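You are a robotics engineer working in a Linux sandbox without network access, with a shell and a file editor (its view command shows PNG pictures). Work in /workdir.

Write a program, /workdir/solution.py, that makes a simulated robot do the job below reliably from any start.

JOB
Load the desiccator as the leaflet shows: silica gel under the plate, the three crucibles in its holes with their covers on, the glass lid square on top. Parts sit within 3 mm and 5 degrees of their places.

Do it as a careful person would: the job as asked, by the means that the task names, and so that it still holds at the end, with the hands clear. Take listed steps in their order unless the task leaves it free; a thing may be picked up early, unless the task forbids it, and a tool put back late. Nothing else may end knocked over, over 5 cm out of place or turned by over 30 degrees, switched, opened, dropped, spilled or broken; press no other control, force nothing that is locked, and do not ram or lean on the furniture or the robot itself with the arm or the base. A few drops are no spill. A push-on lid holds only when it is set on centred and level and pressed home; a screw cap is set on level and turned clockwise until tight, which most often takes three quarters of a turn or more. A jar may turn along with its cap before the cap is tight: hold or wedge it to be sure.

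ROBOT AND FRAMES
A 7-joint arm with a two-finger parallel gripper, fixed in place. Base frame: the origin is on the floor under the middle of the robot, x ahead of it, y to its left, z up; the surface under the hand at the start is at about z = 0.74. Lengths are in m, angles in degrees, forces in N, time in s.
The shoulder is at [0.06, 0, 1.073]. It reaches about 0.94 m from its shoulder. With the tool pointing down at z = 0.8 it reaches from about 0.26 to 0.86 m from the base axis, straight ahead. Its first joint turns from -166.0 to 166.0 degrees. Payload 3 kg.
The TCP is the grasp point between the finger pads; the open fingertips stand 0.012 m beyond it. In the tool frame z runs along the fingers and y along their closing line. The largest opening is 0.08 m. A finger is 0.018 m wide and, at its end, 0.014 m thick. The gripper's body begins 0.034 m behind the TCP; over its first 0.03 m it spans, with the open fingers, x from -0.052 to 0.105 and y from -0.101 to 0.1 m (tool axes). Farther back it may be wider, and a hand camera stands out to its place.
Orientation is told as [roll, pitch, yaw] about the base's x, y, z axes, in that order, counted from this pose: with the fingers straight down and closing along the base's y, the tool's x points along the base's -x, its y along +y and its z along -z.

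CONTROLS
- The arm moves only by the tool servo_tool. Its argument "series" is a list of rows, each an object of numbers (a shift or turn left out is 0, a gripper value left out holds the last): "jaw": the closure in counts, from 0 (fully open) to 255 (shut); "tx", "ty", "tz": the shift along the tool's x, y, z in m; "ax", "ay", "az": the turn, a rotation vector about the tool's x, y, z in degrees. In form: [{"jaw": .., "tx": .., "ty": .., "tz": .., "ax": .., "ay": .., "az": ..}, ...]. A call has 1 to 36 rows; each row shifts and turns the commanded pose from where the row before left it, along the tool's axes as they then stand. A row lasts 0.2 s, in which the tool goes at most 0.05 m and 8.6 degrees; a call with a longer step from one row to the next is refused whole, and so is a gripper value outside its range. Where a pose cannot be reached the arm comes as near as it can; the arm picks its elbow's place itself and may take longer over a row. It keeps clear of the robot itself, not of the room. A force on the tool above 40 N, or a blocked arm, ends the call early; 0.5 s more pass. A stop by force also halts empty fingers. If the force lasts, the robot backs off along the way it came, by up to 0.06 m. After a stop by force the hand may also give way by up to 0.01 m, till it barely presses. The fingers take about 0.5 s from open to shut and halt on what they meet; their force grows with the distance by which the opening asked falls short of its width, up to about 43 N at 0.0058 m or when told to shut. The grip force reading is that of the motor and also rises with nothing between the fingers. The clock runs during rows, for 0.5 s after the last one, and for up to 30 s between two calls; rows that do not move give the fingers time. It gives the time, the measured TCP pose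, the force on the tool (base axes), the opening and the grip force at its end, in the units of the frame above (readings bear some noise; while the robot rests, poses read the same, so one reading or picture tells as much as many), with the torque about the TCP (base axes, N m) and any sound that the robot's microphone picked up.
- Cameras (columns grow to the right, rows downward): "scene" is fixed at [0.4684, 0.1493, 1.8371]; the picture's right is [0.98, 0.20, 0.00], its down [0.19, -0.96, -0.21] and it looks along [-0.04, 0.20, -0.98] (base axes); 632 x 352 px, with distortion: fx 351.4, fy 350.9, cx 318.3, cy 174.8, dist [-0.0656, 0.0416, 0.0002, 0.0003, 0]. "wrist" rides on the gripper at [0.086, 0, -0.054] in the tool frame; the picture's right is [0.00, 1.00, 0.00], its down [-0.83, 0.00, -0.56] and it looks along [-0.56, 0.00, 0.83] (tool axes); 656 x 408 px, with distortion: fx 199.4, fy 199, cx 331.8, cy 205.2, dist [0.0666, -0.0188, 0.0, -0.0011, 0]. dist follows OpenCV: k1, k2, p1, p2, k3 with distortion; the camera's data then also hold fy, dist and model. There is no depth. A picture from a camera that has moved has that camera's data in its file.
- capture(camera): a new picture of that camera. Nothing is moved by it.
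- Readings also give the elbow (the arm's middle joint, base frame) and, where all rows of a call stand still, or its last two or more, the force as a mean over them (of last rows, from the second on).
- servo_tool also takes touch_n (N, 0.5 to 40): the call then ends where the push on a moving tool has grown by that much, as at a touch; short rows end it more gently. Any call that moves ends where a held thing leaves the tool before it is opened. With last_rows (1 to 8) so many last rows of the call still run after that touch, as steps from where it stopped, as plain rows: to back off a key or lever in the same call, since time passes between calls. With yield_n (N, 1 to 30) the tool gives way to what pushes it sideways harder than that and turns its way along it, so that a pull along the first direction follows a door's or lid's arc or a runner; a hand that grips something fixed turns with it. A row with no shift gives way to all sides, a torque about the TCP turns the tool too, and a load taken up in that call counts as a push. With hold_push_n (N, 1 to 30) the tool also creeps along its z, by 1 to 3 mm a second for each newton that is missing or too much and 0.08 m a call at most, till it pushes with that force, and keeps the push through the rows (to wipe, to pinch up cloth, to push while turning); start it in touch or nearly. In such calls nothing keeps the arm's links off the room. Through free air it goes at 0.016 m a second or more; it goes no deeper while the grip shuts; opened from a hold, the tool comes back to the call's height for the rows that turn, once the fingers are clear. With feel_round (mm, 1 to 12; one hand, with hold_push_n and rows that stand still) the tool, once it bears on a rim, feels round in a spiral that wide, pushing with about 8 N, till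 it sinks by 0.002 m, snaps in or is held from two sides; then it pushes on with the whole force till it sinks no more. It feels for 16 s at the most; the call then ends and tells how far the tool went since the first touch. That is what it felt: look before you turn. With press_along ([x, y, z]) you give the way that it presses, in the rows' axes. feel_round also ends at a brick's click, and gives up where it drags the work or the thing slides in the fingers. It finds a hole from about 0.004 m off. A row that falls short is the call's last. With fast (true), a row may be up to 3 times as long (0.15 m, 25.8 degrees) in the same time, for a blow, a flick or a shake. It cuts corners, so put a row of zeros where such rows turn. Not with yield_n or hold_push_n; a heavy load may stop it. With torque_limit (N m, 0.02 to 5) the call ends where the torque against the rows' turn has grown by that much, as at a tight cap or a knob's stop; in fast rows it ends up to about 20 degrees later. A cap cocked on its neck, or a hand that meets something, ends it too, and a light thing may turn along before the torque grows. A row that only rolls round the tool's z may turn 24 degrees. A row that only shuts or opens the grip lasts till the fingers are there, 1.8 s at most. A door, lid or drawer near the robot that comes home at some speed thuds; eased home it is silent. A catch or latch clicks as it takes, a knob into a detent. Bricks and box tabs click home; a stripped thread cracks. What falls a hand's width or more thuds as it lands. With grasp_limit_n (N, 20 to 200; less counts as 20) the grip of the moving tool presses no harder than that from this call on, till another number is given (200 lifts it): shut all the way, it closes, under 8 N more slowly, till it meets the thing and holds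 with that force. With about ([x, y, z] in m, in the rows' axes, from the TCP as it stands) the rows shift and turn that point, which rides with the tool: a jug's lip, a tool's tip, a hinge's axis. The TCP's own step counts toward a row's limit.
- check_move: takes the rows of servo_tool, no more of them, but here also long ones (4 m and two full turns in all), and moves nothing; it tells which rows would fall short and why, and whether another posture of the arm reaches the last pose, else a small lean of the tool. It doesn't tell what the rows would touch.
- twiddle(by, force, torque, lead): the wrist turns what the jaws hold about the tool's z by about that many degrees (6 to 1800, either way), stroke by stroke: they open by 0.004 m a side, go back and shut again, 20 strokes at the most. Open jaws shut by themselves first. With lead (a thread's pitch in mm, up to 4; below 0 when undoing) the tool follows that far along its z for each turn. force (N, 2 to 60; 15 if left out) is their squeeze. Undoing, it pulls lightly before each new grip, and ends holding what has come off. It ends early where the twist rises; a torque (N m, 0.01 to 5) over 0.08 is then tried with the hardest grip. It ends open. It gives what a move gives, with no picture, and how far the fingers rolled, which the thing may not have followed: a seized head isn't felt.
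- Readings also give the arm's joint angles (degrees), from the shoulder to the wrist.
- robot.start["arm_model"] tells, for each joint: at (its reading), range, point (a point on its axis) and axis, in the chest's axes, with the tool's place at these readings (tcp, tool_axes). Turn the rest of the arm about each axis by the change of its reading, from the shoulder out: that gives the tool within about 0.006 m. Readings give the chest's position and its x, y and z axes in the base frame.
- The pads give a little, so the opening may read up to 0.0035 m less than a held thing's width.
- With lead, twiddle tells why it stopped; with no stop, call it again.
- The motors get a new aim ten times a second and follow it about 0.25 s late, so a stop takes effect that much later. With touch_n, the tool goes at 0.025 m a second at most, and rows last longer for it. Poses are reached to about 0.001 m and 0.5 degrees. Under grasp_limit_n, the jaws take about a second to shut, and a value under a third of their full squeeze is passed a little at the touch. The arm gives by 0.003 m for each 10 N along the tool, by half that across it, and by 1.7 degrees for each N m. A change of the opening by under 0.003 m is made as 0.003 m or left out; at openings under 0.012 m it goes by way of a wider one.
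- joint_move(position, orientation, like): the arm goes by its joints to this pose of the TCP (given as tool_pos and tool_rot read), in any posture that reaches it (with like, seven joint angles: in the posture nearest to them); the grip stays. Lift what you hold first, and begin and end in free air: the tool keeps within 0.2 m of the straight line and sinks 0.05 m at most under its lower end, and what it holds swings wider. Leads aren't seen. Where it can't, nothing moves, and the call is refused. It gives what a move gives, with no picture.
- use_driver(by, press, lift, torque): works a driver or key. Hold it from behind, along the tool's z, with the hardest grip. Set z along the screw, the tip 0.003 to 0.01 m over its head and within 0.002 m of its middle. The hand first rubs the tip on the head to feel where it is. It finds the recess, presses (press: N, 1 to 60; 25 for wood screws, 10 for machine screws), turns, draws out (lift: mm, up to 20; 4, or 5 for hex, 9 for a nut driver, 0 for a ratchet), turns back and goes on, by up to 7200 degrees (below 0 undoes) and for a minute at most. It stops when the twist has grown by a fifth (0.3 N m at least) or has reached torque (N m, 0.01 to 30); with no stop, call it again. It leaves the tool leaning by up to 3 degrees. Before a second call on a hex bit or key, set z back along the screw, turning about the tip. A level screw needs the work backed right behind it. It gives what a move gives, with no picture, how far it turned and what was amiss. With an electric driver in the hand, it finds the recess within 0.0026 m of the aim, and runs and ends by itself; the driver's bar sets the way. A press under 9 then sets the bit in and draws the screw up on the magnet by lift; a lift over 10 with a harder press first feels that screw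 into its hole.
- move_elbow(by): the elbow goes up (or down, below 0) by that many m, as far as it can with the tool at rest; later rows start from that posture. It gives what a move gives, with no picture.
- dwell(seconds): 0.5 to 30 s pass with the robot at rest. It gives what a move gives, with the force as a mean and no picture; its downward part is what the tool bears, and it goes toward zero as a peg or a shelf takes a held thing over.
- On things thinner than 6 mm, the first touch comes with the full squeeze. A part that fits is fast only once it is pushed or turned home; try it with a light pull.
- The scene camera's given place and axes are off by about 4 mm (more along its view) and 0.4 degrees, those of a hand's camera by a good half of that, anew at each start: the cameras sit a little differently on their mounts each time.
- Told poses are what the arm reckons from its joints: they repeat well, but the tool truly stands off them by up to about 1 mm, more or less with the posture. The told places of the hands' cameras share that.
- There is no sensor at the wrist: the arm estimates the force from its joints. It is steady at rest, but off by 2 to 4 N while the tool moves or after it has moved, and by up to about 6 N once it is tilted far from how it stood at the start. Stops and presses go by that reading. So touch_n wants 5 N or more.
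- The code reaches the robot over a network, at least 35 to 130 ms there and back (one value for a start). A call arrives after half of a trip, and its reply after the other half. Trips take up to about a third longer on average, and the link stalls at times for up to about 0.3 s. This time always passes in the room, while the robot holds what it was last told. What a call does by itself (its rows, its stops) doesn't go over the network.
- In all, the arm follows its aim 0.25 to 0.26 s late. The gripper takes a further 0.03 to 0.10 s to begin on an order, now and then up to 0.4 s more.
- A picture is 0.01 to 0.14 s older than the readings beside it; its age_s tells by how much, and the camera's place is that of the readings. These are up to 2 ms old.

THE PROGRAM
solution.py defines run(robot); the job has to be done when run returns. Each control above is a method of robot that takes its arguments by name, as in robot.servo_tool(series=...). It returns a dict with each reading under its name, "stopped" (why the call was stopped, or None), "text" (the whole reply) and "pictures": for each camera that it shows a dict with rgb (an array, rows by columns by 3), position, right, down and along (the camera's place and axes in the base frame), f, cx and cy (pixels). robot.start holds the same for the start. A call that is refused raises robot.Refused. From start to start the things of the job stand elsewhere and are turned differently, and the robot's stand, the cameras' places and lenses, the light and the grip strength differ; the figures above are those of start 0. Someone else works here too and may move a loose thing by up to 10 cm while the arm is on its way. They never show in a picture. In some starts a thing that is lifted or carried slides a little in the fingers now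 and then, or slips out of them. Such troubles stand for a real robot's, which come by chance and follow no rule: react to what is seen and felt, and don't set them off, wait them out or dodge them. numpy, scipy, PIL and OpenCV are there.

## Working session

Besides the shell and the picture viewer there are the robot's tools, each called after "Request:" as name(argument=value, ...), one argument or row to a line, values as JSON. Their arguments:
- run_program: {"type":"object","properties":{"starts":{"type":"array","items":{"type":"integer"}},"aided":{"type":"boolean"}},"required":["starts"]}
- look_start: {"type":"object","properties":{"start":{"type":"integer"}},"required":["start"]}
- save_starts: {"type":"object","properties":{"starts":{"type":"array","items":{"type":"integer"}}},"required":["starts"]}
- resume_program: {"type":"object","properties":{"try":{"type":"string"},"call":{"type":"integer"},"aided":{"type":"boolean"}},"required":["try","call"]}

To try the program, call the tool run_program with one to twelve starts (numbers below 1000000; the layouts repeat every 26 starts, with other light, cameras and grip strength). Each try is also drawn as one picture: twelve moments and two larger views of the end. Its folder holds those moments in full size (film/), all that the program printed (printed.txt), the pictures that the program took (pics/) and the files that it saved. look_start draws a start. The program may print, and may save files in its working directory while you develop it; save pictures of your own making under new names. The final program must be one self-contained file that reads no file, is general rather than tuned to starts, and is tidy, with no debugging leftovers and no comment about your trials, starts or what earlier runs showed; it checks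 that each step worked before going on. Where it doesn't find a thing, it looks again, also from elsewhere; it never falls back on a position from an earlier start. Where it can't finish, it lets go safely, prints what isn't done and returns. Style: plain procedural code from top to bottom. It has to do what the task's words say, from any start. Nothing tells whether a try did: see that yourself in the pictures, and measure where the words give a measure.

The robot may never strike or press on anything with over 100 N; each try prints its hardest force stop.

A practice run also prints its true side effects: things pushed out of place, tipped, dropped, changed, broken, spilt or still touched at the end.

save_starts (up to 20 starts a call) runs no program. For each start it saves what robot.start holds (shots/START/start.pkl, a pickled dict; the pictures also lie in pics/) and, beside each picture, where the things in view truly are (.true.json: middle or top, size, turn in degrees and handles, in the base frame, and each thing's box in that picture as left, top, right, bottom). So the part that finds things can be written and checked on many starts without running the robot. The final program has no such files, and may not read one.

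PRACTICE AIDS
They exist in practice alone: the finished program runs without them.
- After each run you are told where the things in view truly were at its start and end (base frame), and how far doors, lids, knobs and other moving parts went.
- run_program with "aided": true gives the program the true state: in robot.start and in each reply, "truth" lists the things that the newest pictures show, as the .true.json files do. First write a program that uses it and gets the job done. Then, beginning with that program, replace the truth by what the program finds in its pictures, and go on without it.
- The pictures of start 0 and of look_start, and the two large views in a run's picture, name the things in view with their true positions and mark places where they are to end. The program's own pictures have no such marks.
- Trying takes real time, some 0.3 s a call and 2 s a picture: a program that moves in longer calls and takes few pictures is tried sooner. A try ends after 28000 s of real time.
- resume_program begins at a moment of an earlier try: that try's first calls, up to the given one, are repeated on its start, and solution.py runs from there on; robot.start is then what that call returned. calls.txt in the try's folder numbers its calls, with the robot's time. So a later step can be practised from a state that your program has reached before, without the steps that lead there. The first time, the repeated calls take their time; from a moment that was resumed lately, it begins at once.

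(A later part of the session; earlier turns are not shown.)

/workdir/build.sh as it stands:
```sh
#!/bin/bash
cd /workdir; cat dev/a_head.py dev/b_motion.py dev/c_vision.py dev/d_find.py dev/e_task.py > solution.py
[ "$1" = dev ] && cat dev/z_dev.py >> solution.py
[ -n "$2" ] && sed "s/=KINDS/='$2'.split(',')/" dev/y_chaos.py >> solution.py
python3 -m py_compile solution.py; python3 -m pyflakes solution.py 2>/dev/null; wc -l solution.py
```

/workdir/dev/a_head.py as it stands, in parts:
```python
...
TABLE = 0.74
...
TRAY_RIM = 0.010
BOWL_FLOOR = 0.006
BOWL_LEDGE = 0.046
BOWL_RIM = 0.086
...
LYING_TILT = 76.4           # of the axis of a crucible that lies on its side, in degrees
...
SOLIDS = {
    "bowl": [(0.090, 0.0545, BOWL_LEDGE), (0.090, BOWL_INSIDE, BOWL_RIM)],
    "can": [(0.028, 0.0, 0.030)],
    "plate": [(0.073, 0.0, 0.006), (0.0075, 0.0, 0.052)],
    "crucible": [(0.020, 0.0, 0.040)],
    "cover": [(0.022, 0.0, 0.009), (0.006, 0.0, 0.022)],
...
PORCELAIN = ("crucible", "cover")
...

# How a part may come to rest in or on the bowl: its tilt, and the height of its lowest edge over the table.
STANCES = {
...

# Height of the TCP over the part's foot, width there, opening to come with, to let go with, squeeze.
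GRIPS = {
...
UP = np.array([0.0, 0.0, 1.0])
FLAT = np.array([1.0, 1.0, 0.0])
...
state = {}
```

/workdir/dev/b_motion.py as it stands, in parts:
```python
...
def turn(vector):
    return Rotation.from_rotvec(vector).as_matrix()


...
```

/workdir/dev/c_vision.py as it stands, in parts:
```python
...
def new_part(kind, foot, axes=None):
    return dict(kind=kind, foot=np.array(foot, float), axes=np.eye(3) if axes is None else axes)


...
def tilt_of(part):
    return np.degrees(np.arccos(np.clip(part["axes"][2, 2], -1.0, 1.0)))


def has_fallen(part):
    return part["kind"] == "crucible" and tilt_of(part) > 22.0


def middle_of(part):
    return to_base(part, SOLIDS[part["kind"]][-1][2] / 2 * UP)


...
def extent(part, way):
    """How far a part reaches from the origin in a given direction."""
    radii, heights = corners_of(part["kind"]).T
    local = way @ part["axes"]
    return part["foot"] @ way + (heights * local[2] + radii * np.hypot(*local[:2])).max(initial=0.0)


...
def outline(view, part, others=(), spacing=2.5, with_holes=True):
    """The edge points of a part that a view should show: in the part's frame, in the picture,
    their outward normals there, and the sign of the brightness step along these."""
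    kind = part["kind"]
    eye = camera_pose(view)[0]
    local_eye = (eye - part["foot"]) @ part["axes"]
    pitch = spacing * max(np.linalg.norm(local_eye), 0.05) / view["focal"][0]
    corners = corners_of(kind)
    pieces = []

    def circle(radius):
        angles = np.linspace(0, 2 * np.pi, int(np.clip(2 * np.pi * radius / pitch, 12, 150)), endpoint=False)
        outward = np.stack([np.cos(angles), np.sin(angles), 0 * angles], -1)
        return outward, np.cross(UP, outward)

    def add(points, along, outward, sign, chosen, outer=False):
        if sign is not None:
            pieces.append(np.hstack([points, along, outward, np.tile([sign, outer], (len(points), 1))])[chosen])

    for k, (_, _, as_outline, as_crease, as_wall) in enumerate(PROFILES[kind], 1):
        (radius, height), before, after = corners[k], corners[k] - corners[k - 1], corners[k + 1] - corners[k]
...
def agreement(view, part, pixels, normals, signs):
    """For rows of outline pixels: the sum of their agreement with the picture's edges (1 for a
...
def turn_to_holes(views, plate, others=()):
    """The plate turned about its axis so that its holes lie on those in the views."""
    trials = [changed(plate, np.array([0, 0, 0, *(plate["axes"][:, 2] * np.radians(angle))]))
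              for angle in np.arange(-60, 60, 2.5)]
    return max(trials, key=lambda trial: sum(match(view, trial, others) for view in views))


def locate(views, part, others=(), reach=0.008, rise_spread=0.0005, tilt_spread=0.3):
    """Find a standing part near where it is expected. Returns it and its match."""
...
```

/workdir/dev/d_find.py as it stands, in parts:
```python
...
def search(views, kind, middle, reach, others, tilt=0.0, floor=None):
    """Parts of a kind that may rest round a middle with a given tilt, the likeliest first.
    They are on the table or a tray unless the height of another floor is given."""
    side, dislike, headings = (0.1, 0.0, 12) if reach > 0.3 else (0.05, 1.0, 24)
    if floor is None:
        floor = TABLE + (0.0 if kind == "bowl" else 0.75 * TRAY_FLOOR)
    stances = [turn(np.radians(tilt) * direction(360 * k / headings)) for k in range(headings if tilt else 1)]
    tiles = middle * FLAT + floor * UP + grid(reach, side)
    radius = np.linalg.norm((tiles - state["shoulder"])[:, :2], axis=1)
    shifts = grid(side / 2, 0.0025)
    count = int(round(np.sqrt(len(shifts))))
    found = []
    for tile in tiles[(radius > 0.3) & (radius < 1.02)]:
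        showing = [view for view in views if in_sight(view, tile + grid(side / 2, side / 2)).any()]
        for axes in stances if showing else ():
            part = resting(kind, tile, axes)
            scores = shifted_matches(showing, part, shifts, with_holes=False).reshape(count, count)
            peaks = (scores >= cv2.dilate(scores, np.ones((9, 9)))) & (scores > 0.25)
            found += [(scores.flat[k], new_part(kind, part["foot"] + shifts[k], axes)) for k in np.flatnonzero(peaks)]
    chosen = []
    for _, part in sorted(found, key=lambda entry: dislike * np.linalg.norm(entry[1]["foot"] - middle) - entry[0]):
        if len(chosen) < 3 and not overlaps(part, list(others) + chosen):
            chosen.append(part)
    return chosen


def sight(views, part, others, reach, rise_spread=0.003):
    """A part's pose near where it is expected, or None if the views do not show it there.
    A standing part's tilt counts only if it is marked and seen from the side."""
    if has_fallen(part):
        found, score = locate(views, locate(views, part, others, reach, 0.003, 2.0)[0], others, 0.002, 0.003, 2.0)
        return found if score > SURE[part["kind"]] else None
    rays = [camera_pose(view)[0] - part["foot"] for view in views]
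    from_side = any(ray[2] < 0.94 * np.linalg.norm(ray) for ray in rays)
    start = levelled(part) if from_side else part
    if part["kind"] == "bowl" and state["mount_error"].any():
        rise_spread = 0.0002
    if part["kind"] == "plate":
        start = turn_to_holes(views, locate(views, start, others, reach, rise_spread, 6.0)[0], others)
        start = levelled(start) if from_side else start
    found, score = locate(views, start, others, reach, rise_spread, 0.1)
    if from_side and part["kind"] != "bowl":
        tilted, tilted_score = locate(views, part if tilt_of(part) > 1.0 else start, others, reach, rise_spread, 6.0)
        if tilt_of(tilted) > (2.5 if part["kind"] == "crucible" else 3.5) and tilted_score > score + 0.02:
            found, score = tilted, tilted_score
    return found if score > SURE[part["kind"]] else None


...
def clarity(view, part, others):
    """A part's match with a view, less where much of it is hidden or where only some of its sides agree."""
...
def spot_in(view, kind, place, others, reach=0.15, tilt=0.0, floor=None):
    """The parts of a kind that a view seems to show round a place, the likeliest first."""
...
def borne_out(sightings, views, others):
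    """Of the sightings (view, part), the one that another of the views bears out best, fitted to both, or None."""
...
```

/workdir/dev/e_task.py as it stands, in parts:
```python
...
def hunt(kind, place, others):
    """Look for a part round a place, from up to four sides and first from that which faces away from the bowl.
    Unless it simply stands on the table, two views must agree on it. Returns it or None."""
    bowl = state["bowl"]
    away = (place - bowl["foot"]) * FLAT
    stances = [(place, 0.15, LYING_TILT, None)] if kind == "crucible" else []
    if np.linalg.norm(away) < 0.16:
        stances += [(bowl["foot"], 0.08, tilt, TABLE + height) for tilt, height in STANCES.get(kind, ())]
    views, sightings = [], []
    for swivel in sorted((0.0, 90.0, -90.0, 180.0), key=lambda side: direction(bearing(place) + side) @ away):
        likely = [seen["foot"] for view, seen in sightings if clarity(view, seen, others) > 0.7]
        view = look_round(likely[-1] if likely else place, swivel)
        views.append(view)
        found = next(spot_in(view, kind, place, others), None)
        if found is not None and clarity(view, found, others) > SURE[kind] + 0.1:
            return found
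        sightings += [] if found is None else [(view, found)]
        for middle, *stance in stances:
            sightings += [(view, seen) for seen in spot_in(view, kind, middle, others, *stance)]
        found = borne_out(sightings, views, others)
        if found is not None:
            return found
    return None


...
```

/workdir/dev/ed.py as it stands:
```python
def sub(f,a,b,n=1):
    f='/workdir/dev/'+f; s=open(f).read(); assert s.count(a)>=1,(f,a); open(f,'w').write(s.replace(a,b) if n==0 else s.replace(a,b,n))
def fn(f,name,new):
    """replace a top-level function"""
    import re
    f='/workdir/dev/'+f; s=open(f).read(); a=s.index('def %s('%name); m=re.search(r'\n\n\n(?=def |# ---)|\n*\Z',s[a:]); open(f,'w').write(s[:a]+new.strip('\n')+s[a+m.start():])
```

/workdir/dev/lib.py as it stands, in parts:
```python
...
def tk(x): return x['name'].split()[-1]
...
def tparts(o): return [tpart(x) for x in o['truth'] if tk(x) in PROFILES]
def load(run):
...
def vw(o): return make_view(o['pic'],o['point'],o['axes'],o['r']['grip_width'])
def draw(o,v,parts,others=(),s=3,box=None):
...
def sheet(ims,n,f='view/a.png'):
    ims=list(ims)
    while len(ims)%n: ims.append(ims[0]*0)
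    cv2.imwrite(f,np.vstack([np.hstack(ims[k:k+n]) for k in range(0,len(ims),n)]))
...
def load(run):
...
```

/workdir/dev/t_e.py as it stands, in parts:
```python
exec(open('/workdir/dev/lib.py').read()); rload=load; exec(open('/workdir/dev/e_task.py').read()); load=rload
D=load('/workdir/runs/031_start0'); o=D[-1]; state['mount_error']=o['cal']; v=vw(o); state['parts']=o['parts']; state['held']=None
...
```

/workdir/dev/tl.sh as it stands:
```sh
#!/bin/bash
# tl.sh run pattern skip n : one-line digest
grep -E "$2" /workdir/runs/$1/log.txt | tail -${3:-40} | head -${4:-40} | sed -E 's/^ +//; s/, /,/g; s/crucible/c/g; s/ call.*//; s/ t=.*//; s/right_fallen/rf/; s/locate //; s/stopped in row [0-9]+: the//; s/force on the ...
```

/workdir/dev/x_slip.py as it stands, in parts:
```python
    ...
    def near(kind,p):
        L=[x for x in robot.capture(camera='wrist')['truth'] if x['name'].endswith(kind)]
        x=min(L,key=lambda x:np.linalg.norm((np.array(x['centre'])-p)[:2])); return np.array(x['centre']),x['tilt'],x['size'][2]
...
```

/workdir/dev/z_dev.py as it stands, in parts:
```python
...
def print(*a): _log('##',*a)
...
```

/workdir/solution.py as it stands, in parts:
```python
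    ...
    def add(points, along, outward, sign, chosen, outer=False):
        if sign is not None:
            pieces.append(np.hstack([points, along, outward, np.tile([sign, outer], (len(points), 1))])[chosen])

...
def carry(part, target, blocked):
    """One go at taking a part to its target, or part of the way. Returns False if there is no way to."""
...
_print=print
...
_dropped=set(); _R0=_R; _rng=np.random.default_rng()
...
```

```bash
cd /workdir; cat > dev/t_k.py <<'E'
exec(open('/workdir/dev/lib.py').read())
from multiprocessing import Pool
def knob(v,p):
    l,px,n,s=outline(v,p); c=l[:,2]>0.055
    t,seen=agreement(v,p,px[None,c],n[c],s[c]); return t[0]/max(seen[0],8),seen[0]/c.sum()
def job(run):
    D=load(run); R=[]
    for o in D[3:]:
        if o['r']['grip_force']>5 or o['r']['grip_width']<0.03: continue
        T=tparts(o); state['mount_error']=o['cal']
        L=[p for p in T if p['kind']=='lid']; B=[p for p in T if p['kind']=='bowl']; near=lambda p:np.linalg.norm((p['foot']-o['point'])[:2])<0.06
        if not o['cal'].any(): continue
        if L and near(L[0]) and L[0]['tilt']<5:
            v=vw(o); f,s=locate([v],L[0],(),.004,.003,.1); R.append((1+(L[0]['foot'][2]>.8),s,clarity(v,f,()),*knob(v,f)))
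        elif B and near(B[0]) and o['point'][2]>0.92 and len(R)%3==0 or B and near(B[0]) and o is D[-6]:
            v=vw(o); f,s=locate([v],new_part('lid',B[0]['foot']+BOWL_RIM*UP),(),.004,.003,.1); R.append((0,s,clarity(v,f,()),*knob(v,f)))
    return R
with Pool(2) as P: R=np.array(sum(P.map(job,glob.glob('/workdir/runs/02[23]*')),[]))
np.set_printoptions(precision=2,suppress=True)
for c in range(3): X=R[(R[:,0]==c)&(R[:,4]>.3)]; print(c,len(X),(R[:,0]==c).sum()); print(np.percentile(X[:,1:4],[0,5,50,95,100],axis=0).T)
E
python3 dev/t_k.py
```

```text
0 13 13
[[ 0.18  0.19  0.22  0.25  0.25]
 [ 0.17  0.18  0.21  0.24  0.24]
 [-0.15 -0.07  0.13  0.26  0.33]]
1 50 50
[[0.65 0.67 0.77 0.82 0.84]
 [0.65 0.67 0.77 0.82 0.84]
 [0.45 0.46 0.67 0.77 0.8 ]]
2 16 16
[[0.45 0.45 0.53 0.57 0.57]
 [0.44 0.45 0.52 0.56 0.56]
 [0.41 0.45 0.59 0.65 0.65]]
```

```bash
cd /workdir; cat > /tmp/p.py <<'E'
exec(open('/workdir/dev/ed.py').read())
s=open('/workdir/dev/a_head.py').read(); a=s.index('# How a part may come to rest'); b=s.index('# Height of the TCP over')
open('/workdir/dev/a_head.py','w').write(s[:a]+'''# How a dropped part may come to rest in, on or against the bowl: its tilt in degrees and the height
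# of its lowest edge over the table.
STANCES = {
    "can": [(0, BOWL_FLOOR), (0, BOWL_RIM)],
    "plate": [(0, BOWL_LEDGE), (9, 0.044), (17, 0.042), (25, 0.040), (33, 0.036), (36, 0.002), (43, 0.002)],
    "crucible": [(0, 0.034), (0, 0.051), (0, BOWL_RIM), (LYING_TILT, 0.051), (30, 0.038), (48, 0.044)],
    "cover": [(0, 0.068), (0, 0.051), (0, 0.080)],
    "lid": [(0, BOWL_RIM), (28, 0.002), (33, 0.002), (39, 0.002)],
}

'''+s[b:])
sub('d_find.py','''(0.05, 1.0, 24)''','''(0.05, 1.0, 24 if kind in PORCELAIN else 48)''')
sub('d_find.py','''    if has_fallen(part):
        found, score = locate(views, locate(views, part, others, reach, 0.003, 2.0)[0], others, 0.002, 0.003, 2.0)
''','''    if tilt_of(part) > 20.0 or (tilt_of(part) > 8.0 and part["kind"] == "plate"):
        found = locate(views, part, others, reach, 0.003, 2.0)[0]
        found = turn_to_holes(views, found, others) if part["kind"] == "plate" else found
        found, score = locate(views, found, others, 0.002, 0.003, 2.0)
''')
sub('e_task.py','''    if np.linalg.norm(away) < 0.16:
        stances += [(bowl["foot"], 0.08, tilt, TABLE + height) for tilt, height in STANCES.get(kind, ())]
''','''    if np.linalg.norm(away) < 0.14 + SOLIDS[kind][0][0]:
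        stances += [(bowl["foot"] if height > TRAY_RIM else place, 0.08, tilt, TABLE + height)
                    for tilt, height in STANCES.get(kind, ())]
''')
E
python3 /tmp/p.py; sed -i 's/(bowl\["foot"\] if height > TRAY_RIM else place/(bowl["foot"] if height > TRAY_FLOOR else place/' dev/e_task.py
cat > dev/t_lid.py <<'E'
exec(open('/workdir/dev/lib.py').read())
D=load('/workdir/runs/032_start2'); o=D[120]; state['mount_error']=o['cal']; oth=[p for p in o['parts'] if p['kind']!='lid']; place=[p for p in o['parts'] if p['kind']=='lid'][0]['foot']; b=[p for p in oth if p['kind']=='bowl'][0]
x=[x for x in o['truth'] if tk(x)=='lid'][0]; V=[]; S=[]
for k in (120,121):
    v=vw(D[k]); V.append(v); t0=time.time()
    for t,h in STANCES['lid']:
        for p in spot_in(v,'lid',b['foot'] if h>.004 else place,oth,.08,t,TABLE+h): S.append((v,p)); print(k,t,round(tilt_of(p)),np.round((middle_of(p)-x['centre'])*1000),round(clarity(v,p,oth),2))
    print(time.time()-t0)
p=borne_out(S,V,oth); print(round(tilt_of(p)),np.round((middle_of(p)-x['centre'])*1000),[clarity(v,p,oth) for v in V])
E
python3 dev/t_lid.py
```

```text
120 28 28 [-0.  1.  0.] 0.66
120 28 26 [  95. -163.   -2.] 0.41
120 33 32 [  85. -155.    6.] 0.39
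120 33 30 [-1.  4.  1.] 0.5
120 39 43 [  72. -125.    4.] 0.39
14.806158542633057
121 28 28 [0. 1. 1.] 0.54
121 33 32 [ 118. -134.    2.] 0.39
121 39 39 [  81. -126.    7.] 0.4
14.203097105026245
28 [-0.  1.  0.] [np.float64(0.6518975329820094), np.float64(0.5276158071601208)]
```

```bash
cd /workdir; cat > dev/x_rep.py <<'E'

def load_all():
    bowl=state['bowl']; out=[]
    for kind,h,n in (('can',BOWL_FLOOR,1),('plate',BOWL_LEDGE,3),('lid',BOWL_RIM,3)):
        p=state[kind]; home=p['foot'].copy()
        for k in range(n):
            _dropped.discard(id(p)); ok=load(p,(bowl,h*UP)); out.append('%s:%d'%(kind,ok))
            if not ok: break
            if k<n-1: _dropped.add(id(p)); carry(p,(None,home),[])
    _print(*out)
E
./build.sh dev can,plate,lid; cat dev/x_rep.py >> solution.py
```

```text
1660 solution.py
```

Request:
run_program(
  starts=[1,3,6,8,9,12],
  aided=true,
)

```text
start 1: the program ran to its end; ended at 673 s after 360 calls; force stops 0; side effects: none; picture: runs/033_start1/film.png
truly, at the start (base frame, m): desiccator bowl middle [0.503, 0.501, 0.783], turned -32.0 degrees; silica gel can middle [0.885, 0.156, 0.755], turned -30.0 degrees; porcelain plate middle [0.227, 0.577, 0.77], turned -15.0 degrees; crucible middle [0.655, 0.345, 0.764], turned -45.0 degrees; crucible cover middle [0.518, 0.247, 0.751], turned -119.0 degrees; crucible middle [0.706, 0.294, 0.764], turned -45.0 degrees; crucible cover middle [0.646, 0.235, 0.755], turned -45.0 degrees; crucible middle [0.757, 0.243, 0.764], turned -45.0 degrees; crucible cover middle [0.699, 0.182, 0.755], turned -45.0 degrees; desiccator lid middle [0.338, 0.736, 0.783], turned -35.0 degrees; crucible tray middle [0.7, 0.24, 0.745], turned -45.0 degrees
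truly, at the end (base frame, m): desiccator bowl middle [0.508, 0.496, 0.783], turned -29.0 degrees; silica gel can middle [0.507, 0.496, 0.761], turned -7.0 degrees; porcelain plate middle [0.509, 0.496, 0.812], turned 81.0 degrees; crucible middle [0.655, 0.345, 0.764], turned -45.0 degrees; crucible cover middle [0.518, 0.247, 0.751], turned -119.0 degrees; crucible middle [0.706, 0.294, 0.764], turned -45.0 degrees; crucible cover middle [0.646, 0.235, 0.755], turned -45.0 degrees; crucible middle [0.757, 0.243, 0.764], turned -45.0 degrees; crucible cover middle [0.699, 0.182, 0.755], turned -45.0 degrees; desiccator lid middle [0.441, 0.596, 0.828], turned -49.0 degrees; desiccator tray middle [0.287, 0.664, 0.745], turned -35.0 degrees; crucible tray middle [0.7, 0.24, 0.745], turned -45.0 degrees
can:1 plate:1 plate:1 plate:1 lid:1 lid:1 lid:0
cru 210.7/0 cru 282.9/0 cru 355.0/0 cov 249.2/0 cov 295.2/0 cov 367.5/0 lid 120.4/41 pla 1.0/0 can 1.0/0
cpu 152 pics 119 pick_up:17 find_again:7 hunt:7 let_go:7 ['The desiccator is loaded.']

start 3: the program ran to its end; ended at 705 s after 331 calls; force stops 0; side effects: none; picture: runs/033_start3/film.png
truly, at the start (base frame, m): desiccator bowl middle [0.62, 0.345, 0.783], turned -47.0 degrees; silica gel can middle [0.859, 0.028, 0.759], turned 44.0 degrees; porcelain plate middle [0.337, 0.458, 0.77], turned -34.0 degrees; crucible middle [0.761, 0.239, 0.764], turned -45.0 degrees; crucible cover middle [0.69, 0.085, 0.753], turned 139.0 degrees; crucible middle [0.812, 0.188, 0.764], turned -45.0 degrees; crucible cover middle [0.752, 0.129, 0.755], turned -45.0 degrees; crucible middle [0.863, 0.137, 0.764], turned -45.0 degrees; crucible cover middle [0.805, 0.076, 0.755], turned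 -45.0 degrees; desiccator lid middle [0.494, 0.572, 0.783], turned -54.0 degrees; crucible tray middle [0.806, 0.134, 0.745], turned -45.0 degrees
truly, at the end (base frame, m): desiccator bowl middle [0.621, 0.343, 0.783], turned -45.0 degrees; silica gel can middle [0.621, 0.343, 0.761], turned 65.0 degrees; porcelain plate middle [0.543, 0.299, 0.852], turned -31.0 degrees; crucible middle [0.761, 0.239, 0.764], turned -45.0 degrees; crucible cover middle [0.69, 0.085, 0.753], turned 139.0 degrees; crucible middle [0.812, 0.188, 0.764], turned -45.0 degrees; crucible cover middle [0.752, 0.129, 0.755], turned -45.0 degrees; crucible middle [0.863, 0.137, 0.764], turned -45.0 degrees; crucible cover middle [0.8, 0.08, 0.755], turned -41.0 degrees; desiccator lid middle [0.614, 0.366, 0.869], turned -102.0 degrees; desiccator tray middle [0.423, 0.52, 0.745], turned -54.0 degrees
can:1 plate:1 plate:1 plate:0 lid:0
cru 174.4/0 cru 246.0/0 cru 317.8/0 cov 267.1/7 cov 250.9/0 cov 318.1/0 lid 24.0/3 pla 89.6/0 can 0.0/0
cpu 210 pics 122 pick_up:10 slide_can:1 find_again:5 hunt:5 let_go:5 ['The desiccator is loaded.']

start 6: the program ran to its end; ended at 529 s after 271 calls; force stops 0; side effects: none; picture: runs/033_start6/film.png
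truly, at the start (base frame, m): desiccator bowl middle [0.484, 0.503, 0.783], turned -48.0 degrees; silica gel can middle [0.727, 0.185, 0.759], turned -49.0 degrees; porcelain plate middle [0.196, 0.582, 0.77], turned -25.0 degrees; crucible middle [0.621, 0.371, 0.764], turned -49.0 degrees; crucible cover middle [0.556, 0.318, 0.755], turned -49.0 degrees; crucible middle [0.668, 0.317, 0.764], turned -49.0 degrees; crucible cover middle [0.605, 0.262, 0.755], turned -49.0 degrees; crucible middle [0.715, 0.263, 0.764], turned -49.0 degrees; crucible cover middle [0.653, 0.206, 0.755], turned -49.0 degrees; desiccator lid middle [0.333, 0.72, 0.783], turned -45.0 degrees; desiccator tray middle [0.271, 0.657, 0.745], turned -45.0 degrees
truly, at the end (base frame, m): desiccator bowl middle [0.484, 0.504, 0.783], turned -47.0 degrees; silica gel can middle [0.483, 0.504, 0.761], turned -149.0 degrees; porcelain plate middle [0.484, 0.505, 0.812], turned -51.0 degrees; crucible middle [0.621, 0.371, 0.764], turned -49.0 degrees; crucible cover middle [0.556, 0.318, 0.755], turned -49.0 degrees; crucible middle [0.668, 0.317, 0.764], turned -49.0 degrees; crucible cover middle [0.605, 0.262, 0.755], turned -49.0 degrees; crucible middle [0.715, 0.263, 0.764], turned -49.0 degrees; crucible cover middle [0.653, 0.206, 0.755], turned -49.0 degrees; desiccator lid middle [0.408, 0.611, 0.828], turned -63.0 degrees; desiccator tray middle [0.271, 0.657, 0.745], turned -45.0 degrees; crucible tray middle [0.659, 0.264, 0.745], turned -49.0 degrees
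can:1 plate:1 plate:1 plate:1 lid:0
cru 190.9/0 cru 262.3/0 cru 333.8/0 cov 199.4/0 cov 270.6/0 cov 342.6/0 lid 131.2/36 pla 1.0/0 can 1.0/0
cpu 107 pics 95 pick_up:10 find_again:6 hunt:6 let_go:5 ['The desiccator is loaded.']

start 8: the program ran to its end; ended at 739 s after 360 calls; force stops 0; side effects: none; picture: runs/033_start8/film.png
truly, at the start (base frame, m): desiccator bowl middle [0.575, 0.575, 0.783], turned -59.0 degrees; silica gel can middle [0.91, 0.244, 0.755], turned -96.0 degrees; porcelain plate middle [0.289, 0.663, 0.77], turned -28.0 degrees; crucible middle [0.69, 0.451, 0.764], turned -45.0 degrees; crucible cover middle [0.606, 0.363, 0.755], turned 102.0 degrees; crucible middle [0.741, 0.4, 0.764], turned -45.0 degrees; crucible cover middle [0.682, 0.341, 0.755], turned -45.0 degrees; crucible middle [0.792, 0.349, 0.764], turned -45.0 degrees; crucible cover middle [0.734, 0.288, 0.755], turned -45.0 degrees; desiccator lid middle [0.432, 0.794, 0.783], turned -48.0 degrees
truly, at the end (base frame, m): desiccator bowl middle [0.575, 0.575, 0.783], turned -59.0 degrees; silica gel can middle [0.575, 0.574, 0.761], turned 164.0 degrees; porcelain plate middle [0.576, 0.576, 0.812], turned -59.0 degrees; crucible middle [0.69, 0.451, 0.764], turned -45.0 degrees; crucible cover middle [0.606, 0.363, 0.755], turned 102.0 degrees; crucible middle [0.741, 0.4, 0.764], turned -45.0 degrees; crucible cover middle [0.682, 0.341, 0.755], turned -45.0 degrees; crucible middle [0.792, 0.349, 0.764], turned -45.0 degrees; crucible cover middle [0.734, 0.288, 0.755], turned -45.0 degrees; desiccator lid middle [0.516, 0.649, 0.834], turned -72.0 degrees
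can:1 plate:1 plate:1 plate:1 lid:1 lid:0
cru 169.1/0 cru 241.2/0 cru 313.3/0 cov 214.3/0 cov 257.3/0 cov 328.1/0 lid 94.6/52 pla 1.4/0 can 1.0/180
cpu 203 pics 122 pick_up:15 slide_can:2 find_again:7 hunt:7 let_go:7 ['The desiccator is loaded.']

start 9: the program ran to its end; ended at 996 s after 503 calls; force stops 0; side effects: none; picture: runs/033_start9/film.png
truly, at the start (base frame, m): desiccator bowl middle [0.548, 0.376, 0.783], turned -51.0 degrees; silica gel can middle [0.84, 0.077, 0.759], turned 166.0 degrees; porcelain plate middle [0.274, 0.448, 0.77], turned -22.0 degrees; crucible middle [0.687, 0.228, 0.764], turned -44.0 degrees; crucible cover middle [0.564, 0.126, 0.753], turned 126.0 degrees; crucible middle [0.739, 0.178, 0.764], turned -44.0 degrees; crucible cover middle [0.68, 0.118, 0.755], turned -44.0 degrees; crucible middle [0.791, 0.128, 0.764], turned -44.0 degrees; crucible cover middle [0.733, 0.066, 0.755], turned -44.0 degrees; desiccator lid middle [0.404, 0.593, 0.783], turned -42.0 degrees; crucible tray middle [0.734, 0.124, 0.745], turned -44.0 degrees
truly, at the end (base frame, m): desiccator bowl middle [0.548, 0.375, 0.783], turned -50.0 degrees; silica gel can middle [0.71, 0.211, 0.799], turned -179.0 degrees; porcelain plate middle [0.541, 0.211, 0.804], turned 4.0 degrees; crucible middle [0.687, 0.228, 0.764], turned -44.0 degrees; crucible cover middle [0.564, 0.126, 0.753], turned 126.0 degrees; crucible middle [0.739, 0.178, 0.764], turned -44.0 degrees; crucible cover middle [0.68, 0.118, 0.755], turned -44.0 degrees; crucible middle [0.791, 0.128, 0.764], turned -44.0 degrees; crucible cover middle [0.734, 0.066, 0.755], turned -44.0 degrees; desiccator lid middle [0.445, 0.524, 0.788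], turned -54.0 degrees; desiccator tray middle [0.345, 0.527, 0.745], turned -42.0 degrees
can:0 plate:1 plate:1 plate:0 lid:1 lid:1 lid:0
cru 202.3/0 cru 274.4/0 cru 346.5/0 cov 249.5/8 cov 288.9/0 cov 360.7/0 lid 181.1/3 pla 164.1/36 can 230.5/0
cpu 208 pics 178 pick_up:27 find_again:22 hunt:23 let_go:19 ['The desiccator is loaded.']

start 12: the program ran to its end; ended at 639 s after 355 calls; force stops 0; side effects: none; picture: runs/033_start12/film.png
truly, at the start (base frame, m): desiccator bowl middle [0.495, 0.385, 0.783], turned -38.0 degrees; silica gel can middle [0.774, -0.04, 0.755], turned 167.0 degrees; porcelain plate middle [0.233, 0.481, 0.77], turned -27.0 degrees; crucible middle [0.655, 0.274, 0.764], turned -45.0 degrees; crucible cover middle [0.543, 0.151, 0.751], turned 74.0 degrees; crucible middle [0.706, 0.223, 0.764], turned -45.0 degrees; crucible cover middle [0.646, 0.164, 0.755], turned -45.0 degrees; crucible middle [0.757, 0.173, 0.764], turned -45.0 degrees; crucible cover middle [0.699, 0.112, 0.755], turned -45.0 degrees; desiccator lid middle [0.374, 0.614, 0.783], turned -47.0 degrees; crucible tray middle [0.7, 0.17, 0.745], turned -45.0 degrees
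truly, at the end (base frame, m): desiccator bowl middle [0.505, 0.378, 0.783], turned -35.0 degrees; silica gel can middle [0.504, 0.379, 0.761], turned -134.0 degrees; porcelain plate middle [0.505, 0.378, 0.812], turned 28.0 degrees; crucible middle [0.655, 0.274, 0.764], turned -45.0 degrees; crucible cover middle [0.543, 0.151, 0.751], turned 74.0 degrees; crucible middle [0.706, 0.223, 0.764], turned -45.0 degrees; crucible cover middle [0.648, 0.165, 0.755], turned -39.0 degrees; crucible middle [0.757, 0.173, 0.764], turned -45.0 degrees; crucible cover middle [0.699, 0.112, 0.755], turned -45.0 degrees; desiccator lid middle [0.504, 0.379, 0.865], turned -73.0 degrees; desiccator tray middle [0.312, 0.553, 0.745], turned -47.0 degrees; crucible tray middle [0.7, 0.17, 0.745], turned -45.0 degrees
can:1 plate:1 plate:1 plate:1 lid:1 lid:1 lid:1
cru 182.5/0 cru 253.8/0 cru 324.9/0 cov 230.2/0 cov 256.6/0 cov 329.2/0 lid 1.4/0 pla 0.0/0 can 1.4/0
cpu 149 pics 114 pick_up:19 find_again:7 hunt:7 let_go:7 ['The desiccator is loaded.']
```

```bash
cd /workdir; for s in 1 6 8; do dev/tl.sh 033_start$s "CHAOS|< hunt|< come_o|< pick_up|plan_grip|< plan_stop|^ *move.*(touch|force|None)|< load" 7 7 100 | uniq; echo; done; awk '/> load <plate/{n++} n==3' runs/033_start9/log.txt | grep -E "CHAOS|< hunt|< come_o|< pick_up|plan_grip|< plan_stop|< load" | head -8 | cut -c1-100
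```

```text
plan_grip (0 0)
< come_over <lid [336.8,736.3,744.3] 0 err[0,-1,0] t0>
< pick_up True
CHAOS lid 6 11
< hunt None
move [0.5775,0.5567,0.9841] at [0.5787,0.5561,0.9805] None [-0.4,1.8,-1.8] 0.0796
< load False

< load True
plan_grip (0 0)
< come_over <lid [332.0,719.4,744.3] 0 err[-1,-1,0] t0>
< pick_up True
CHAOS lid 3 10
< hunt None
< load False

move [0.4322,0.795,0.8113] at [0.4339,0.7937,0.8151]  touch  [0.2,0.5,-3.9] 0.0338
plan_grip (180 -30)
< come_over <lid [433.5,793.8,743.8] 0 err[-1,0,0] t0>
< pick_up True
CHAOS lid 7 10
< hunt None
< load False

 plan_grip (0 0)
 < come_over <plate [274.3, 447.5, 744.3] 0 err[0, -1, 0] t0> t=317
 < pick_up True t=323
  CHAOS plate 8 11
   < hunt None t=432
< load False t=553
 plan_grip (0 0)
 < come_over <lid [403.3, 591.5, 744.5] 0 err[-1, -1, 1] t0> t=557
```

```bash
cd /workdir; cat > dev/t_lid.py <<'E'
exec(open('/workdir/dev/lib.py').read())
ims=[]
for run,kind in (('033_start1','lid'),('033_start6','lid'),('033_start8','lid'),('033_start9','plate')):
    D=load('/workdir/runs/'+run); L=open('/workdir/runs/'+run+'/log.txt').read().split('\n')
    e=[k for k,l in enumerate(L) if '< hunt None' in l and '> hunt '+kind in [m for m in L[:k] if '> hunt' in m][-1]][0]; s=max(k for k in range(e) if '> hunt' in L[k])
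    ks=[int(l.split()[1]) for l in L[s:e] if l.strip().startswith('pic')]; o=D[ks[0]]; state['mount_error']=o['cal']
    oth=[p for p in o['parts'] if p['kind']!=kind]; place=[p for p in o['parts'] if p['kind']==kind][0]['foot']; b=[p for p in oth if p['kind']=='bowl'][0]
    x=[x for k in ks for x in D[k]['truth'] if tk(x)==kind][0]; bt=[x for x in o['truth'] if tk(x)=='bowl'][0]; out=(np.array(x['centre'])-bt['centre'])*FLAT; out/=np.linalg.norm(out)
    A=turn(np.cross(UP,out)*np.radians(x['tilt'])); T=new_part(kind,x['centre']-A[:,2]*x['size'][2]/2,A); V=[vw(D[k]) for k in ks]
    for _ in range(2): T=locate(V,turn_to_holes(V,T) if kind=='plate' else T,oth,.01,.004,5)[0]
    print(run,ks,'from place',np.round((middle_of(T)-place)*1000),'tilt %.0f'%tilt_of(T),'low %.3f'%-extent(T,-UP),'bowl off',np.round((b['foot']-bt['centre'])[:2]*1000),[round(float(clarity(v,T,oth)),2) for v in V])
    ims+=[cv2.resize(draw(D[k],v,[T],oth,s=2,box=600),(300,300),interpolation=cv2.INTER_AREA) for k,v in zip(ks,V)]
sheet(ims,4)
E
python3 dev/t_lid.py
```

```text
033_start1 [97, 98, 99, 100] from place [-33.  52. -28.] tilt 41 low 0.740 bowl off [-0.  0.] [0.38, 0.41, 0.31, 0.38]
033_start6 [70, 71, 72, 73] from place [ -9.  11. -27.] tilt 36 low 0.744 bowl off [-0.  0.] [0.4, 0.4, 0.35, 0.39]
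033_start8 [102, 103, 104, 105] from place [-58.  73. -21.] tilt 51 low 0.740 bowl off [-0. -0.] [0.4, 0.48, 0.32, 0.39]
033_start9 [75, 76, 77, 78] from place [-45.  14.  -3.] tilt 0 low 0.826 bowl off [-1. -1.] [0.94, 0.93, 0.93, 0.95]
```

View /workdir/view/a.png

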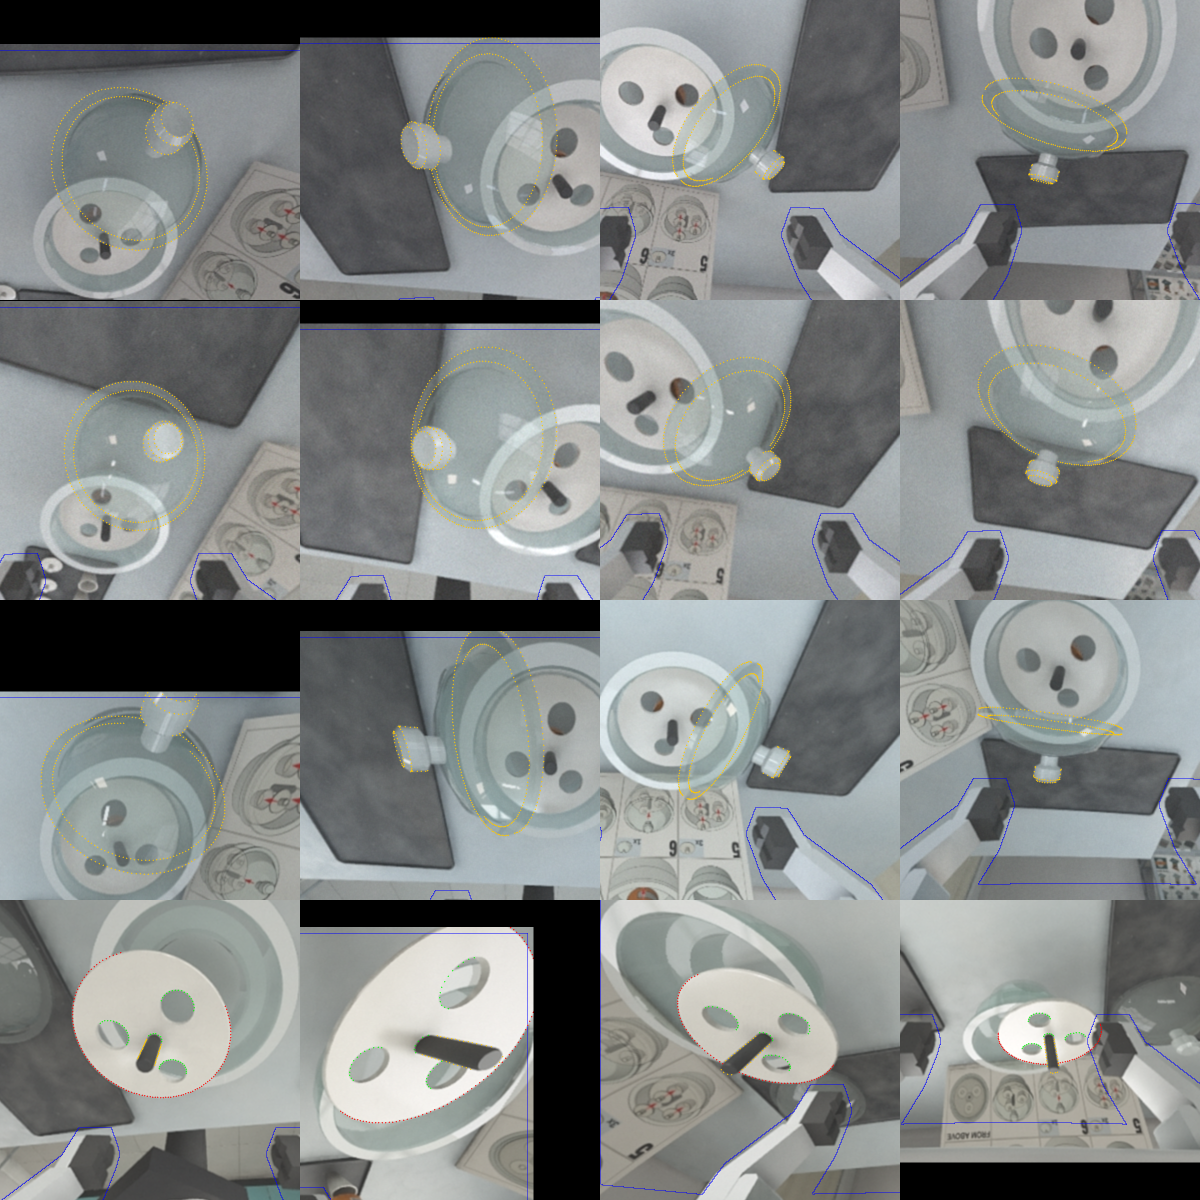

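```bash
cd /workdir; cat > /tmp/p.py <<'E'
exec(open('/workdir/dev/ed.py').read())
sub('c_vision.py','''    pieces = []

    def circle(radius):
        angles = np.linspace(0, 2 * np.pi, int(np.clip(2 * np.pi * radius / pitch, 12, 150)), endpoint=False)
''','''    most = 45 if kind == "lid" and tilt_of(part) > 20.0 else 150    # a leaning lid shows little but its knob
    pieces = []

    def circle(radius):
        angles = np.linspace(0, 2 * np.pi, int(np.clip(2 * np.pi * radius / pitch, 12, most)), endpoint=False)
''')
sub('a_head.py','''[(0, BOWL_RIM), (28, 0.002), (33, 0.002), (39, 0.002)]''','''[(0, BOWL_RIM), (28, 0.002), (34, 0.002), (40, 0.001), (46, 0.001), (52, 0.001)]''')
sub('a_head.py','''[(0, BOWL_LEDGE), (9, 0.044), (17, 0.042), (25, 0.040), (33, 0.036), (36, 0.002), (43, 0.002)]''','''[(0, BOWL_LEDGE), (0, BOWL_RIM), (12, 0.044), (22, 0.040), (32, 0.036), (36, 0.002), (44, 0.002)]''')
sub('a_head.py','''"can": [(0, BOWL_FLOOR), (0, BOWL_RIM)],''','''"can": [(0, BOWL_FLOOR), (0, BOWL_RIM)],''')
E
python3 /tmp/p.py
cat > dev/t_lid2.py <<'E'
exec(open('/workdir/dev/lib.py').read())
from multiprocessing import Pool
def job(run,kind='lid'):
    D=load('/workdir/runs/'+run); L=open('/workdir/runs/'+run+'/log.txt').read().split('\n')
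    e=[k for k,l in enumerate(L) if '< hunt None' in l and '> hunt '+kind in [m for m in L[:k] if '> hunt' in m][-1]][0]; s=max(k for k in range(e) if '> hunt' in L[k])
    ks=[int(l.split()[1]) for l in L[s:e] if l.strip().startswith('pic')]; o=D[ks[0]]; state['mount_error']=o['cal']
    oth=[p for p in o['parts'] if p['kind']!=kind]; place=[p for p in o['parts'] if p['kind']==kind][0]['foot']; b=[p for p in oth if p['kind']=='bowl'][0]
    x=[x for k in ks for x in D[k]['truth'] if tk(x)==kind][0]; V=[]; S=[]; out=run
    f=lambda p,W:'%s/t%d/e%d'%('+'.join('%.2f'%clarity(v,p,oth) for v in W),tilt_of(p),1000*np.linalg.norm(middle_of(p)-x['centre']))
    for k in ks:
        v=vw(D[k]); V.append(v)
        N=[(v,p) for t,h in STANCES['lid'] for p in spot_in(v,'lid',b['foot'] if h>.004 else place,oth,.08,t,TABLE+h)]; S+=N
        p=borne_out(S,V,oth); out+='\n  '+' '.join(f(q,[v]) for _,q in N[:7])+(' => '+f(p,V) if p else '')
        if p: break
    return out
with Pool(2) as P: print('\n'.join(P.map(job,['032_start2','033_start1','033_start6','033_start8'])))
E
export OMP_NUM_THREADS=1 OPENBLAS_NUM_THREADS=1; python3 dev/t_lid2.py
```

```text
032_start2
  0.71/t27/e0 0.41/t27/e185 0.45/t33/e6 0.42/t40/e141
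  0.65/t27/e1 0.42/t28/e181 0.40/t32/e149 0.44/t41/e152 0.46/t46/e150 0.46/t51/e153 => 0.69+0.63/t27/e0
033_start1
  0.44/t52/e136
  0.48/t40/e0 0.38/t46/e89 => 0.41+0.48/t40/e0
033_start6
  0.40/t0/e135 0.51/t35/e1 0.40/t40/e4 0.40/t44/e6
  0.53/t36/e1 => 0.50+0.47/t35/e1
033_start8
  0.38/t40/e71
  0.49/t51/e0 => 0.43+0.48/t51/e0
```

```bash
cd /workdir; ./build.sh dev can,plate,lid; cat dev/x_rep.py >> solution.py; sed -i "s/(('can',BOWL_FLOOR,1),('plate',BOWL_LEDGE,3),('lid',BOWL_RIM,3))/(('can',BOWL_FLOOR,1),('plate',BOWL_LEDGE,4),('lid',BOWL_RIM,5))/" solution.py
```

```text
1661 solution.py
```

Request:
run_program(
  starts=[14,18,21,11],
  aided=true,
)

```text
start 14: the program ran to its end; ended at 1171 s after 531 calls; force stops 0; side effects: none; picture: runs/034_start14/film.png
truly, at the start (base frame, m): desiccator bowl middle [0.431, 0.479, 0.783], turned -42.0 degrees; silica gel can middle [0.764, 0.106, 0.755], turned 138.0 degrees; porcelain plate middle [0.177, 0.566, 0.77], turned -27.0 degrees; crucible middle [0.584, 0.345, 0.764], turned -45.0 degrees; crucible cover middle [0.366, 0.329, 0.751], turned -125.0 degrees; crucible middle [0.635, 0.294, 0.764], turned -45.0 degrees; crucible cover middle [0.576, 0.235, 0.755], turned -45.0 degrees; crucible middle [0.686, 0.243, 0.764], turned -45.0 degrees; crucible cover middle [0.628, 0.182, 0.755], turned -45.0 degrees; desiccator lid middle [0.319, 0.698, 0.783], turned -47.0 degrees; crucible tray middle [0.629, 0.24, 0.745], turned -45.0 degrees
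truly, at the end (base frame, m): desiccator bowl middle [0.431, 0.479, 0.783], turned -42.0 degrees; silica gel can middle [0.431, 0.479, 0.761], turned -147.0 degrees; porcelain plate middle [0.432, 0.477, 0.812], turned -57.0 degrees; crucible middle [0.584, 0.345, 0.764], turned -45.0 degrees; crucible cover middle [0.366, 0.329, 0.751], turned -125.0 degrees; crucible middle [0.635, 0.294, 0.764], turned -45.0 degrees; crucible cover middle [0.576, 0.235, 0.755], turned -45.0 degrees; crucible middle [0.686, 0.243, 0.764], turned -45.0 degrees; crucible cover middle [0.628, 0.182, 0.755], turned -45.0 degrees; desiccator lid middle [0.431, 0.479, 0.865], turned -96.0 degrees; desiccator tray middle [0.253, 0.64, 0.745], turned -47.0 degrees; crucible tray middle [0.629, 0.24, 0.745], turned -45.0 degrees
can:1 plate:1 plate:1 plate:1 plate:1 lid:1 lid:1 lid:1 lid:1 lid:1
cru 203.4/0 cru 275.4/0 cru 347.4/0 cov 163.5/0 cov 283.8/0 cov 356.4/0 lid 0.0/0 pla 2.2/0 can 0.0/0
cpu 386 pics 168 pick_up:29 find_again:12 hunt:12 let_go:12 ['The desiccator is loaded.']

start 18: the program ran to its end; ended at 628 s after 262 calls; force stops 0; side effects: none; picture: runs/034_start18/film.png
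truly, at the start (base frame, m): desiccator bowl middle [0.45, 0.417, 0.783], turned -32.0 degrees; silica gel can middle [0.748, -0.006, 0.755], turned -159.0 degrees; porcelain plate middle [0.19, 0.518, 0.77], turned -28.0 degrees; crucible middle [0.619, 0.31, 0.764], turned -45.0 degrees; crucible cover middle [0.502, 0.19, 0.751], turned 10.0 degrees; crucible middle [0.67, 0.259, 0.764], turned -45.0 degrees; crucible cover middle [0.611, 0.199, 0.755], turned -45.0 degrees; crucible middle [0.721, 0.208, 0.764], turned -45.0 degrees; crucible cover middle [0.663, 0.147, 0.755], turned -45.0 degrees; desiccator lid middle [0.334, 0.648, 0.783], turned -48.0 degrees; crucible tray middle [0.665, 0.205, 0.745], turned -45.0 degrees; desiccator tray middle [0.269, 0.589, 0.745], turned -48.0 degrees
truly, at the end (base frame, m): desiccator bowl middle [0.45, 0.417, 0.783], turned -32.0 degrees; silica gel can middle [0.451, 0.417, 0.761], turned -57.0 degrees; porcelain plate middle [0.317, 0.444, 0.812], turned 3.0 degrees; crucible middle [0.619, 0.31, 0.764], turned -45.0 degrees; crucible cover middle [0.502, 0.19, 0.751], turned 10.0 degrees; crucible middle [0.67, 0.259, 0.764], turned -45.0 degrees; crucible cover middle [0.611, 0.199, 0.755], turned -45.0 degrees; crucible middle [0.721, 0.208, 0.764], turned -45.0 degrees; crucible cover middle [0.663, 0.147, 0.755], turned -45.0 degrees; desiccator lid middle [0.418, 0.469, 0.872], turned -77.0 degrees; crucible tray middle [0.665, 0.205, 0.745], turned -45.0 degrees; desiccator leaflet middle [0.739, 0.553, 0.873], turned -45.0 degrees
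can:1 plate:1 plate:0 lid:0
cru 200.0/0 cru 270.9/0 cru 342.2/0 cov 232.9/0 cov 271.0/0 cov 343.9/0 lid 61.1/13 pla 135.7/49 can 1.0/0
cpu 195 pics 101 pick_up:7 find_again:4 hunt:4 let_go:4 ['The desiccator is loaded.']

start 21: the program ran to its end; ended at 1076 s after 533 calls; force stops 0; side effects: none; picture: runs/034_start21/film.png
truly, at the start (base frame, m): desiccator bowl middle [0.58, 0.487, 0.783], turned -48.0 degrees; silica gel can middle [0.918, 0.086, 0.755], turned -164.0 degrees; porcelain plate middle [0.332, 0.544, 0.77], turned -23.0 degrees; crucible middle [0.725, 0.345, 0.764], turned -45.0 degrees; crucible cover middle [0.638, 0.208, 0.753], turned -15.0 degrees; crucible middle [0.776, 0.294, 0.764], turned -45.0 degrees; crucible cover middle [0.717, 0.235, 0.755], turned -45.0 degrees; crucible middle [0.827, 0.243, 0.764], turned -45.0 degrees; crucible cover middle [0.769, 0.182, 0.755], turned -45.0 degrees; desiccator lid middle [0.464, 0.686, 0.783], turned -43.0 degrees
truly, at the end (base frame, m): desiccator bowl middle [0.581, 0.486, 0.783], turned -48.0 degrees; silica gel can middle [0.581, 0.486, 0.761], turned -126.0 degrees; porcelain plate middle [0.58, 0.487, 0.812], turned -44.0 degrees; crucible middle [0.725, 0.345, 0.764], turned -45.0 degrees; crucible cover middle [0.638, 0.208, 0.753], turned -15.0 degrees; crucible middle [0.776, 0.294, 0.764], turned -45.0 degrees; crucible cover middle [0.717, 0.235, 0.755], turned -45.0 degrees; crucible middle [0.827, 0.243, 0.764], turned -45.0 degrees; crucible cover middle [0.769, 0.182, 0.755], turned -45.0 degrees; desiccator lid middle [0.502, 0.59, 0.829], turned -52.0 degrees; desiccator tray middle [0.404, 0.622, 0.745], turned -43.0 degrees
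can:1 plate:1 plate:1 plate:1 plate:1 lid:1 lid:1 lid:1 lid:1 lid:0
cru 201.5/0 cru 273.7/0 cru 345.8/0 cov 283.8/8 cov 285.5/0 cov 357.4/0 lid 130.6/36 pla 1.4/0 can 0.0/0
cpu 333 pics 177 pick_up:27 find_again:10 hunt:10 let_go:10 ['The desiccator is loaded.']

start 11: the program ran to its end; ended at 636 s after 335 calls; force stops 0; side effects: none; picture: runs/034_start11/film.png
truly, at the start (base frame, m): desiccator bowl middle [0.708, -0.081, 0.783], turned -110.0 degrees; silica gel can middle [0.699, -0.483, 0.759], turned -93.0 degrees; porcelain plate middle [0.611, 0.197, 0.77], turned -69.0 degrees; crucible middle [0.753, -0.276, 0.764], turned -93.0 degrees; crucible cover middle [0.669, -0.269, 0.755], turned -93.0 degrees; crucible middle [0.749, -0.348, 0.764], turned -93.0 degrees; crucible cover middle [0.665, -0.343, 0.755], turned -93.0 degrees; crucible middle [0.745, -0.42, 0.764], turned -93.0 degrees; crucible cover middle [0.661, -0.417, 0.755], turned -93.0 degrees; desiccator lid middle [0.805, 0.2, 0.783], turned -89.0 degrees; crucible tray middle [0.705, -0.379, 0.745], turned -93.0 degrees
truly, at the end (base frame, m): desiccator bowl middle [0.709, -0.08, 0.783], turned -108.0 degrees; silica gel can middle [0.708, -0.081, 0.761], turned 127.0 degrees; porcelain plate middle [0.709, -0.08, 0.812], turned 79.0 degrees; crucible middle [0.753, -0.276, 0.764], turned -93.0 degrees; crucible cover middle [0.669, -0.269, 0.755], turned -93.0 degrees; crucible middle [0.749, -0.348, 0.764], turned -93.0 degrees; crucible cover middle [0.665, -0.343, 0.755], turned -93.0 degrees; crucible middle [0.745, -0.42, 0.764], turned -93.0 degrees; crucible cover middle [0.661, -0.417, 0.755], turned -93.0 degrees; desiccator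 lid middle [0.745, 0.02, 0.831], turned -99.0 degrees; crucible tray middle [0.705, -0.379, 0.745], turned -93.0 degrees
can:1 plate:1 plate:1 plate:1 plate:1 lid:0
cru 200.9/0 cru 271.0/0 cru 341.9/0 cov 193.2/0 cov 266.7/0 cov 340.4/0 lid 106.3/45 pla 0.0/0 can 1.4/0
cpu 127 pics 111 pick_up:15 find_again:7 hunt:7 let_go:6 ['The desiccator is loaded.']
```

```bash
cd /workdir; export OMP_NUM_THREADS=1 OPENBLAS_NUM_THREADS=1; sed -i "s/P.map(job,\[.*\])/P.map(job,sys.argv[1:])/" dev/t_lid2.py; python3 dev/t_lid2.py 034_start21 034_start11; sed -i "s/for run,kind in (.*):/for run,kind in [(a,'lid') for a in sys.argv[1:]]:/" dev/t_lid.py; python3 dev/t_lid.py 034_start21 034_start11
```

```text
034_start21
  
  
  0.47/t42/e177 0.56/t45/e172
  0.39/t28/e150 0.40/t36/e1
034_start11
  0.22/t51/e60
  
  0.44/t45/e214
  0.35/t51/e48
034_start21 [153, 154, 155, 156] from place [-63.  78. -27.] tilt 36 low 0.744 bowl off [-1.  0.] [0.46, 0.48, 0.42, 0.38]
034_start11 [89, 90, 91, 92] from place [ 27.  73. -25.] tilt 45 low 0.740 bowl off [-0. -1.] [0.41, 0.4, 0.29, 0.36]
```

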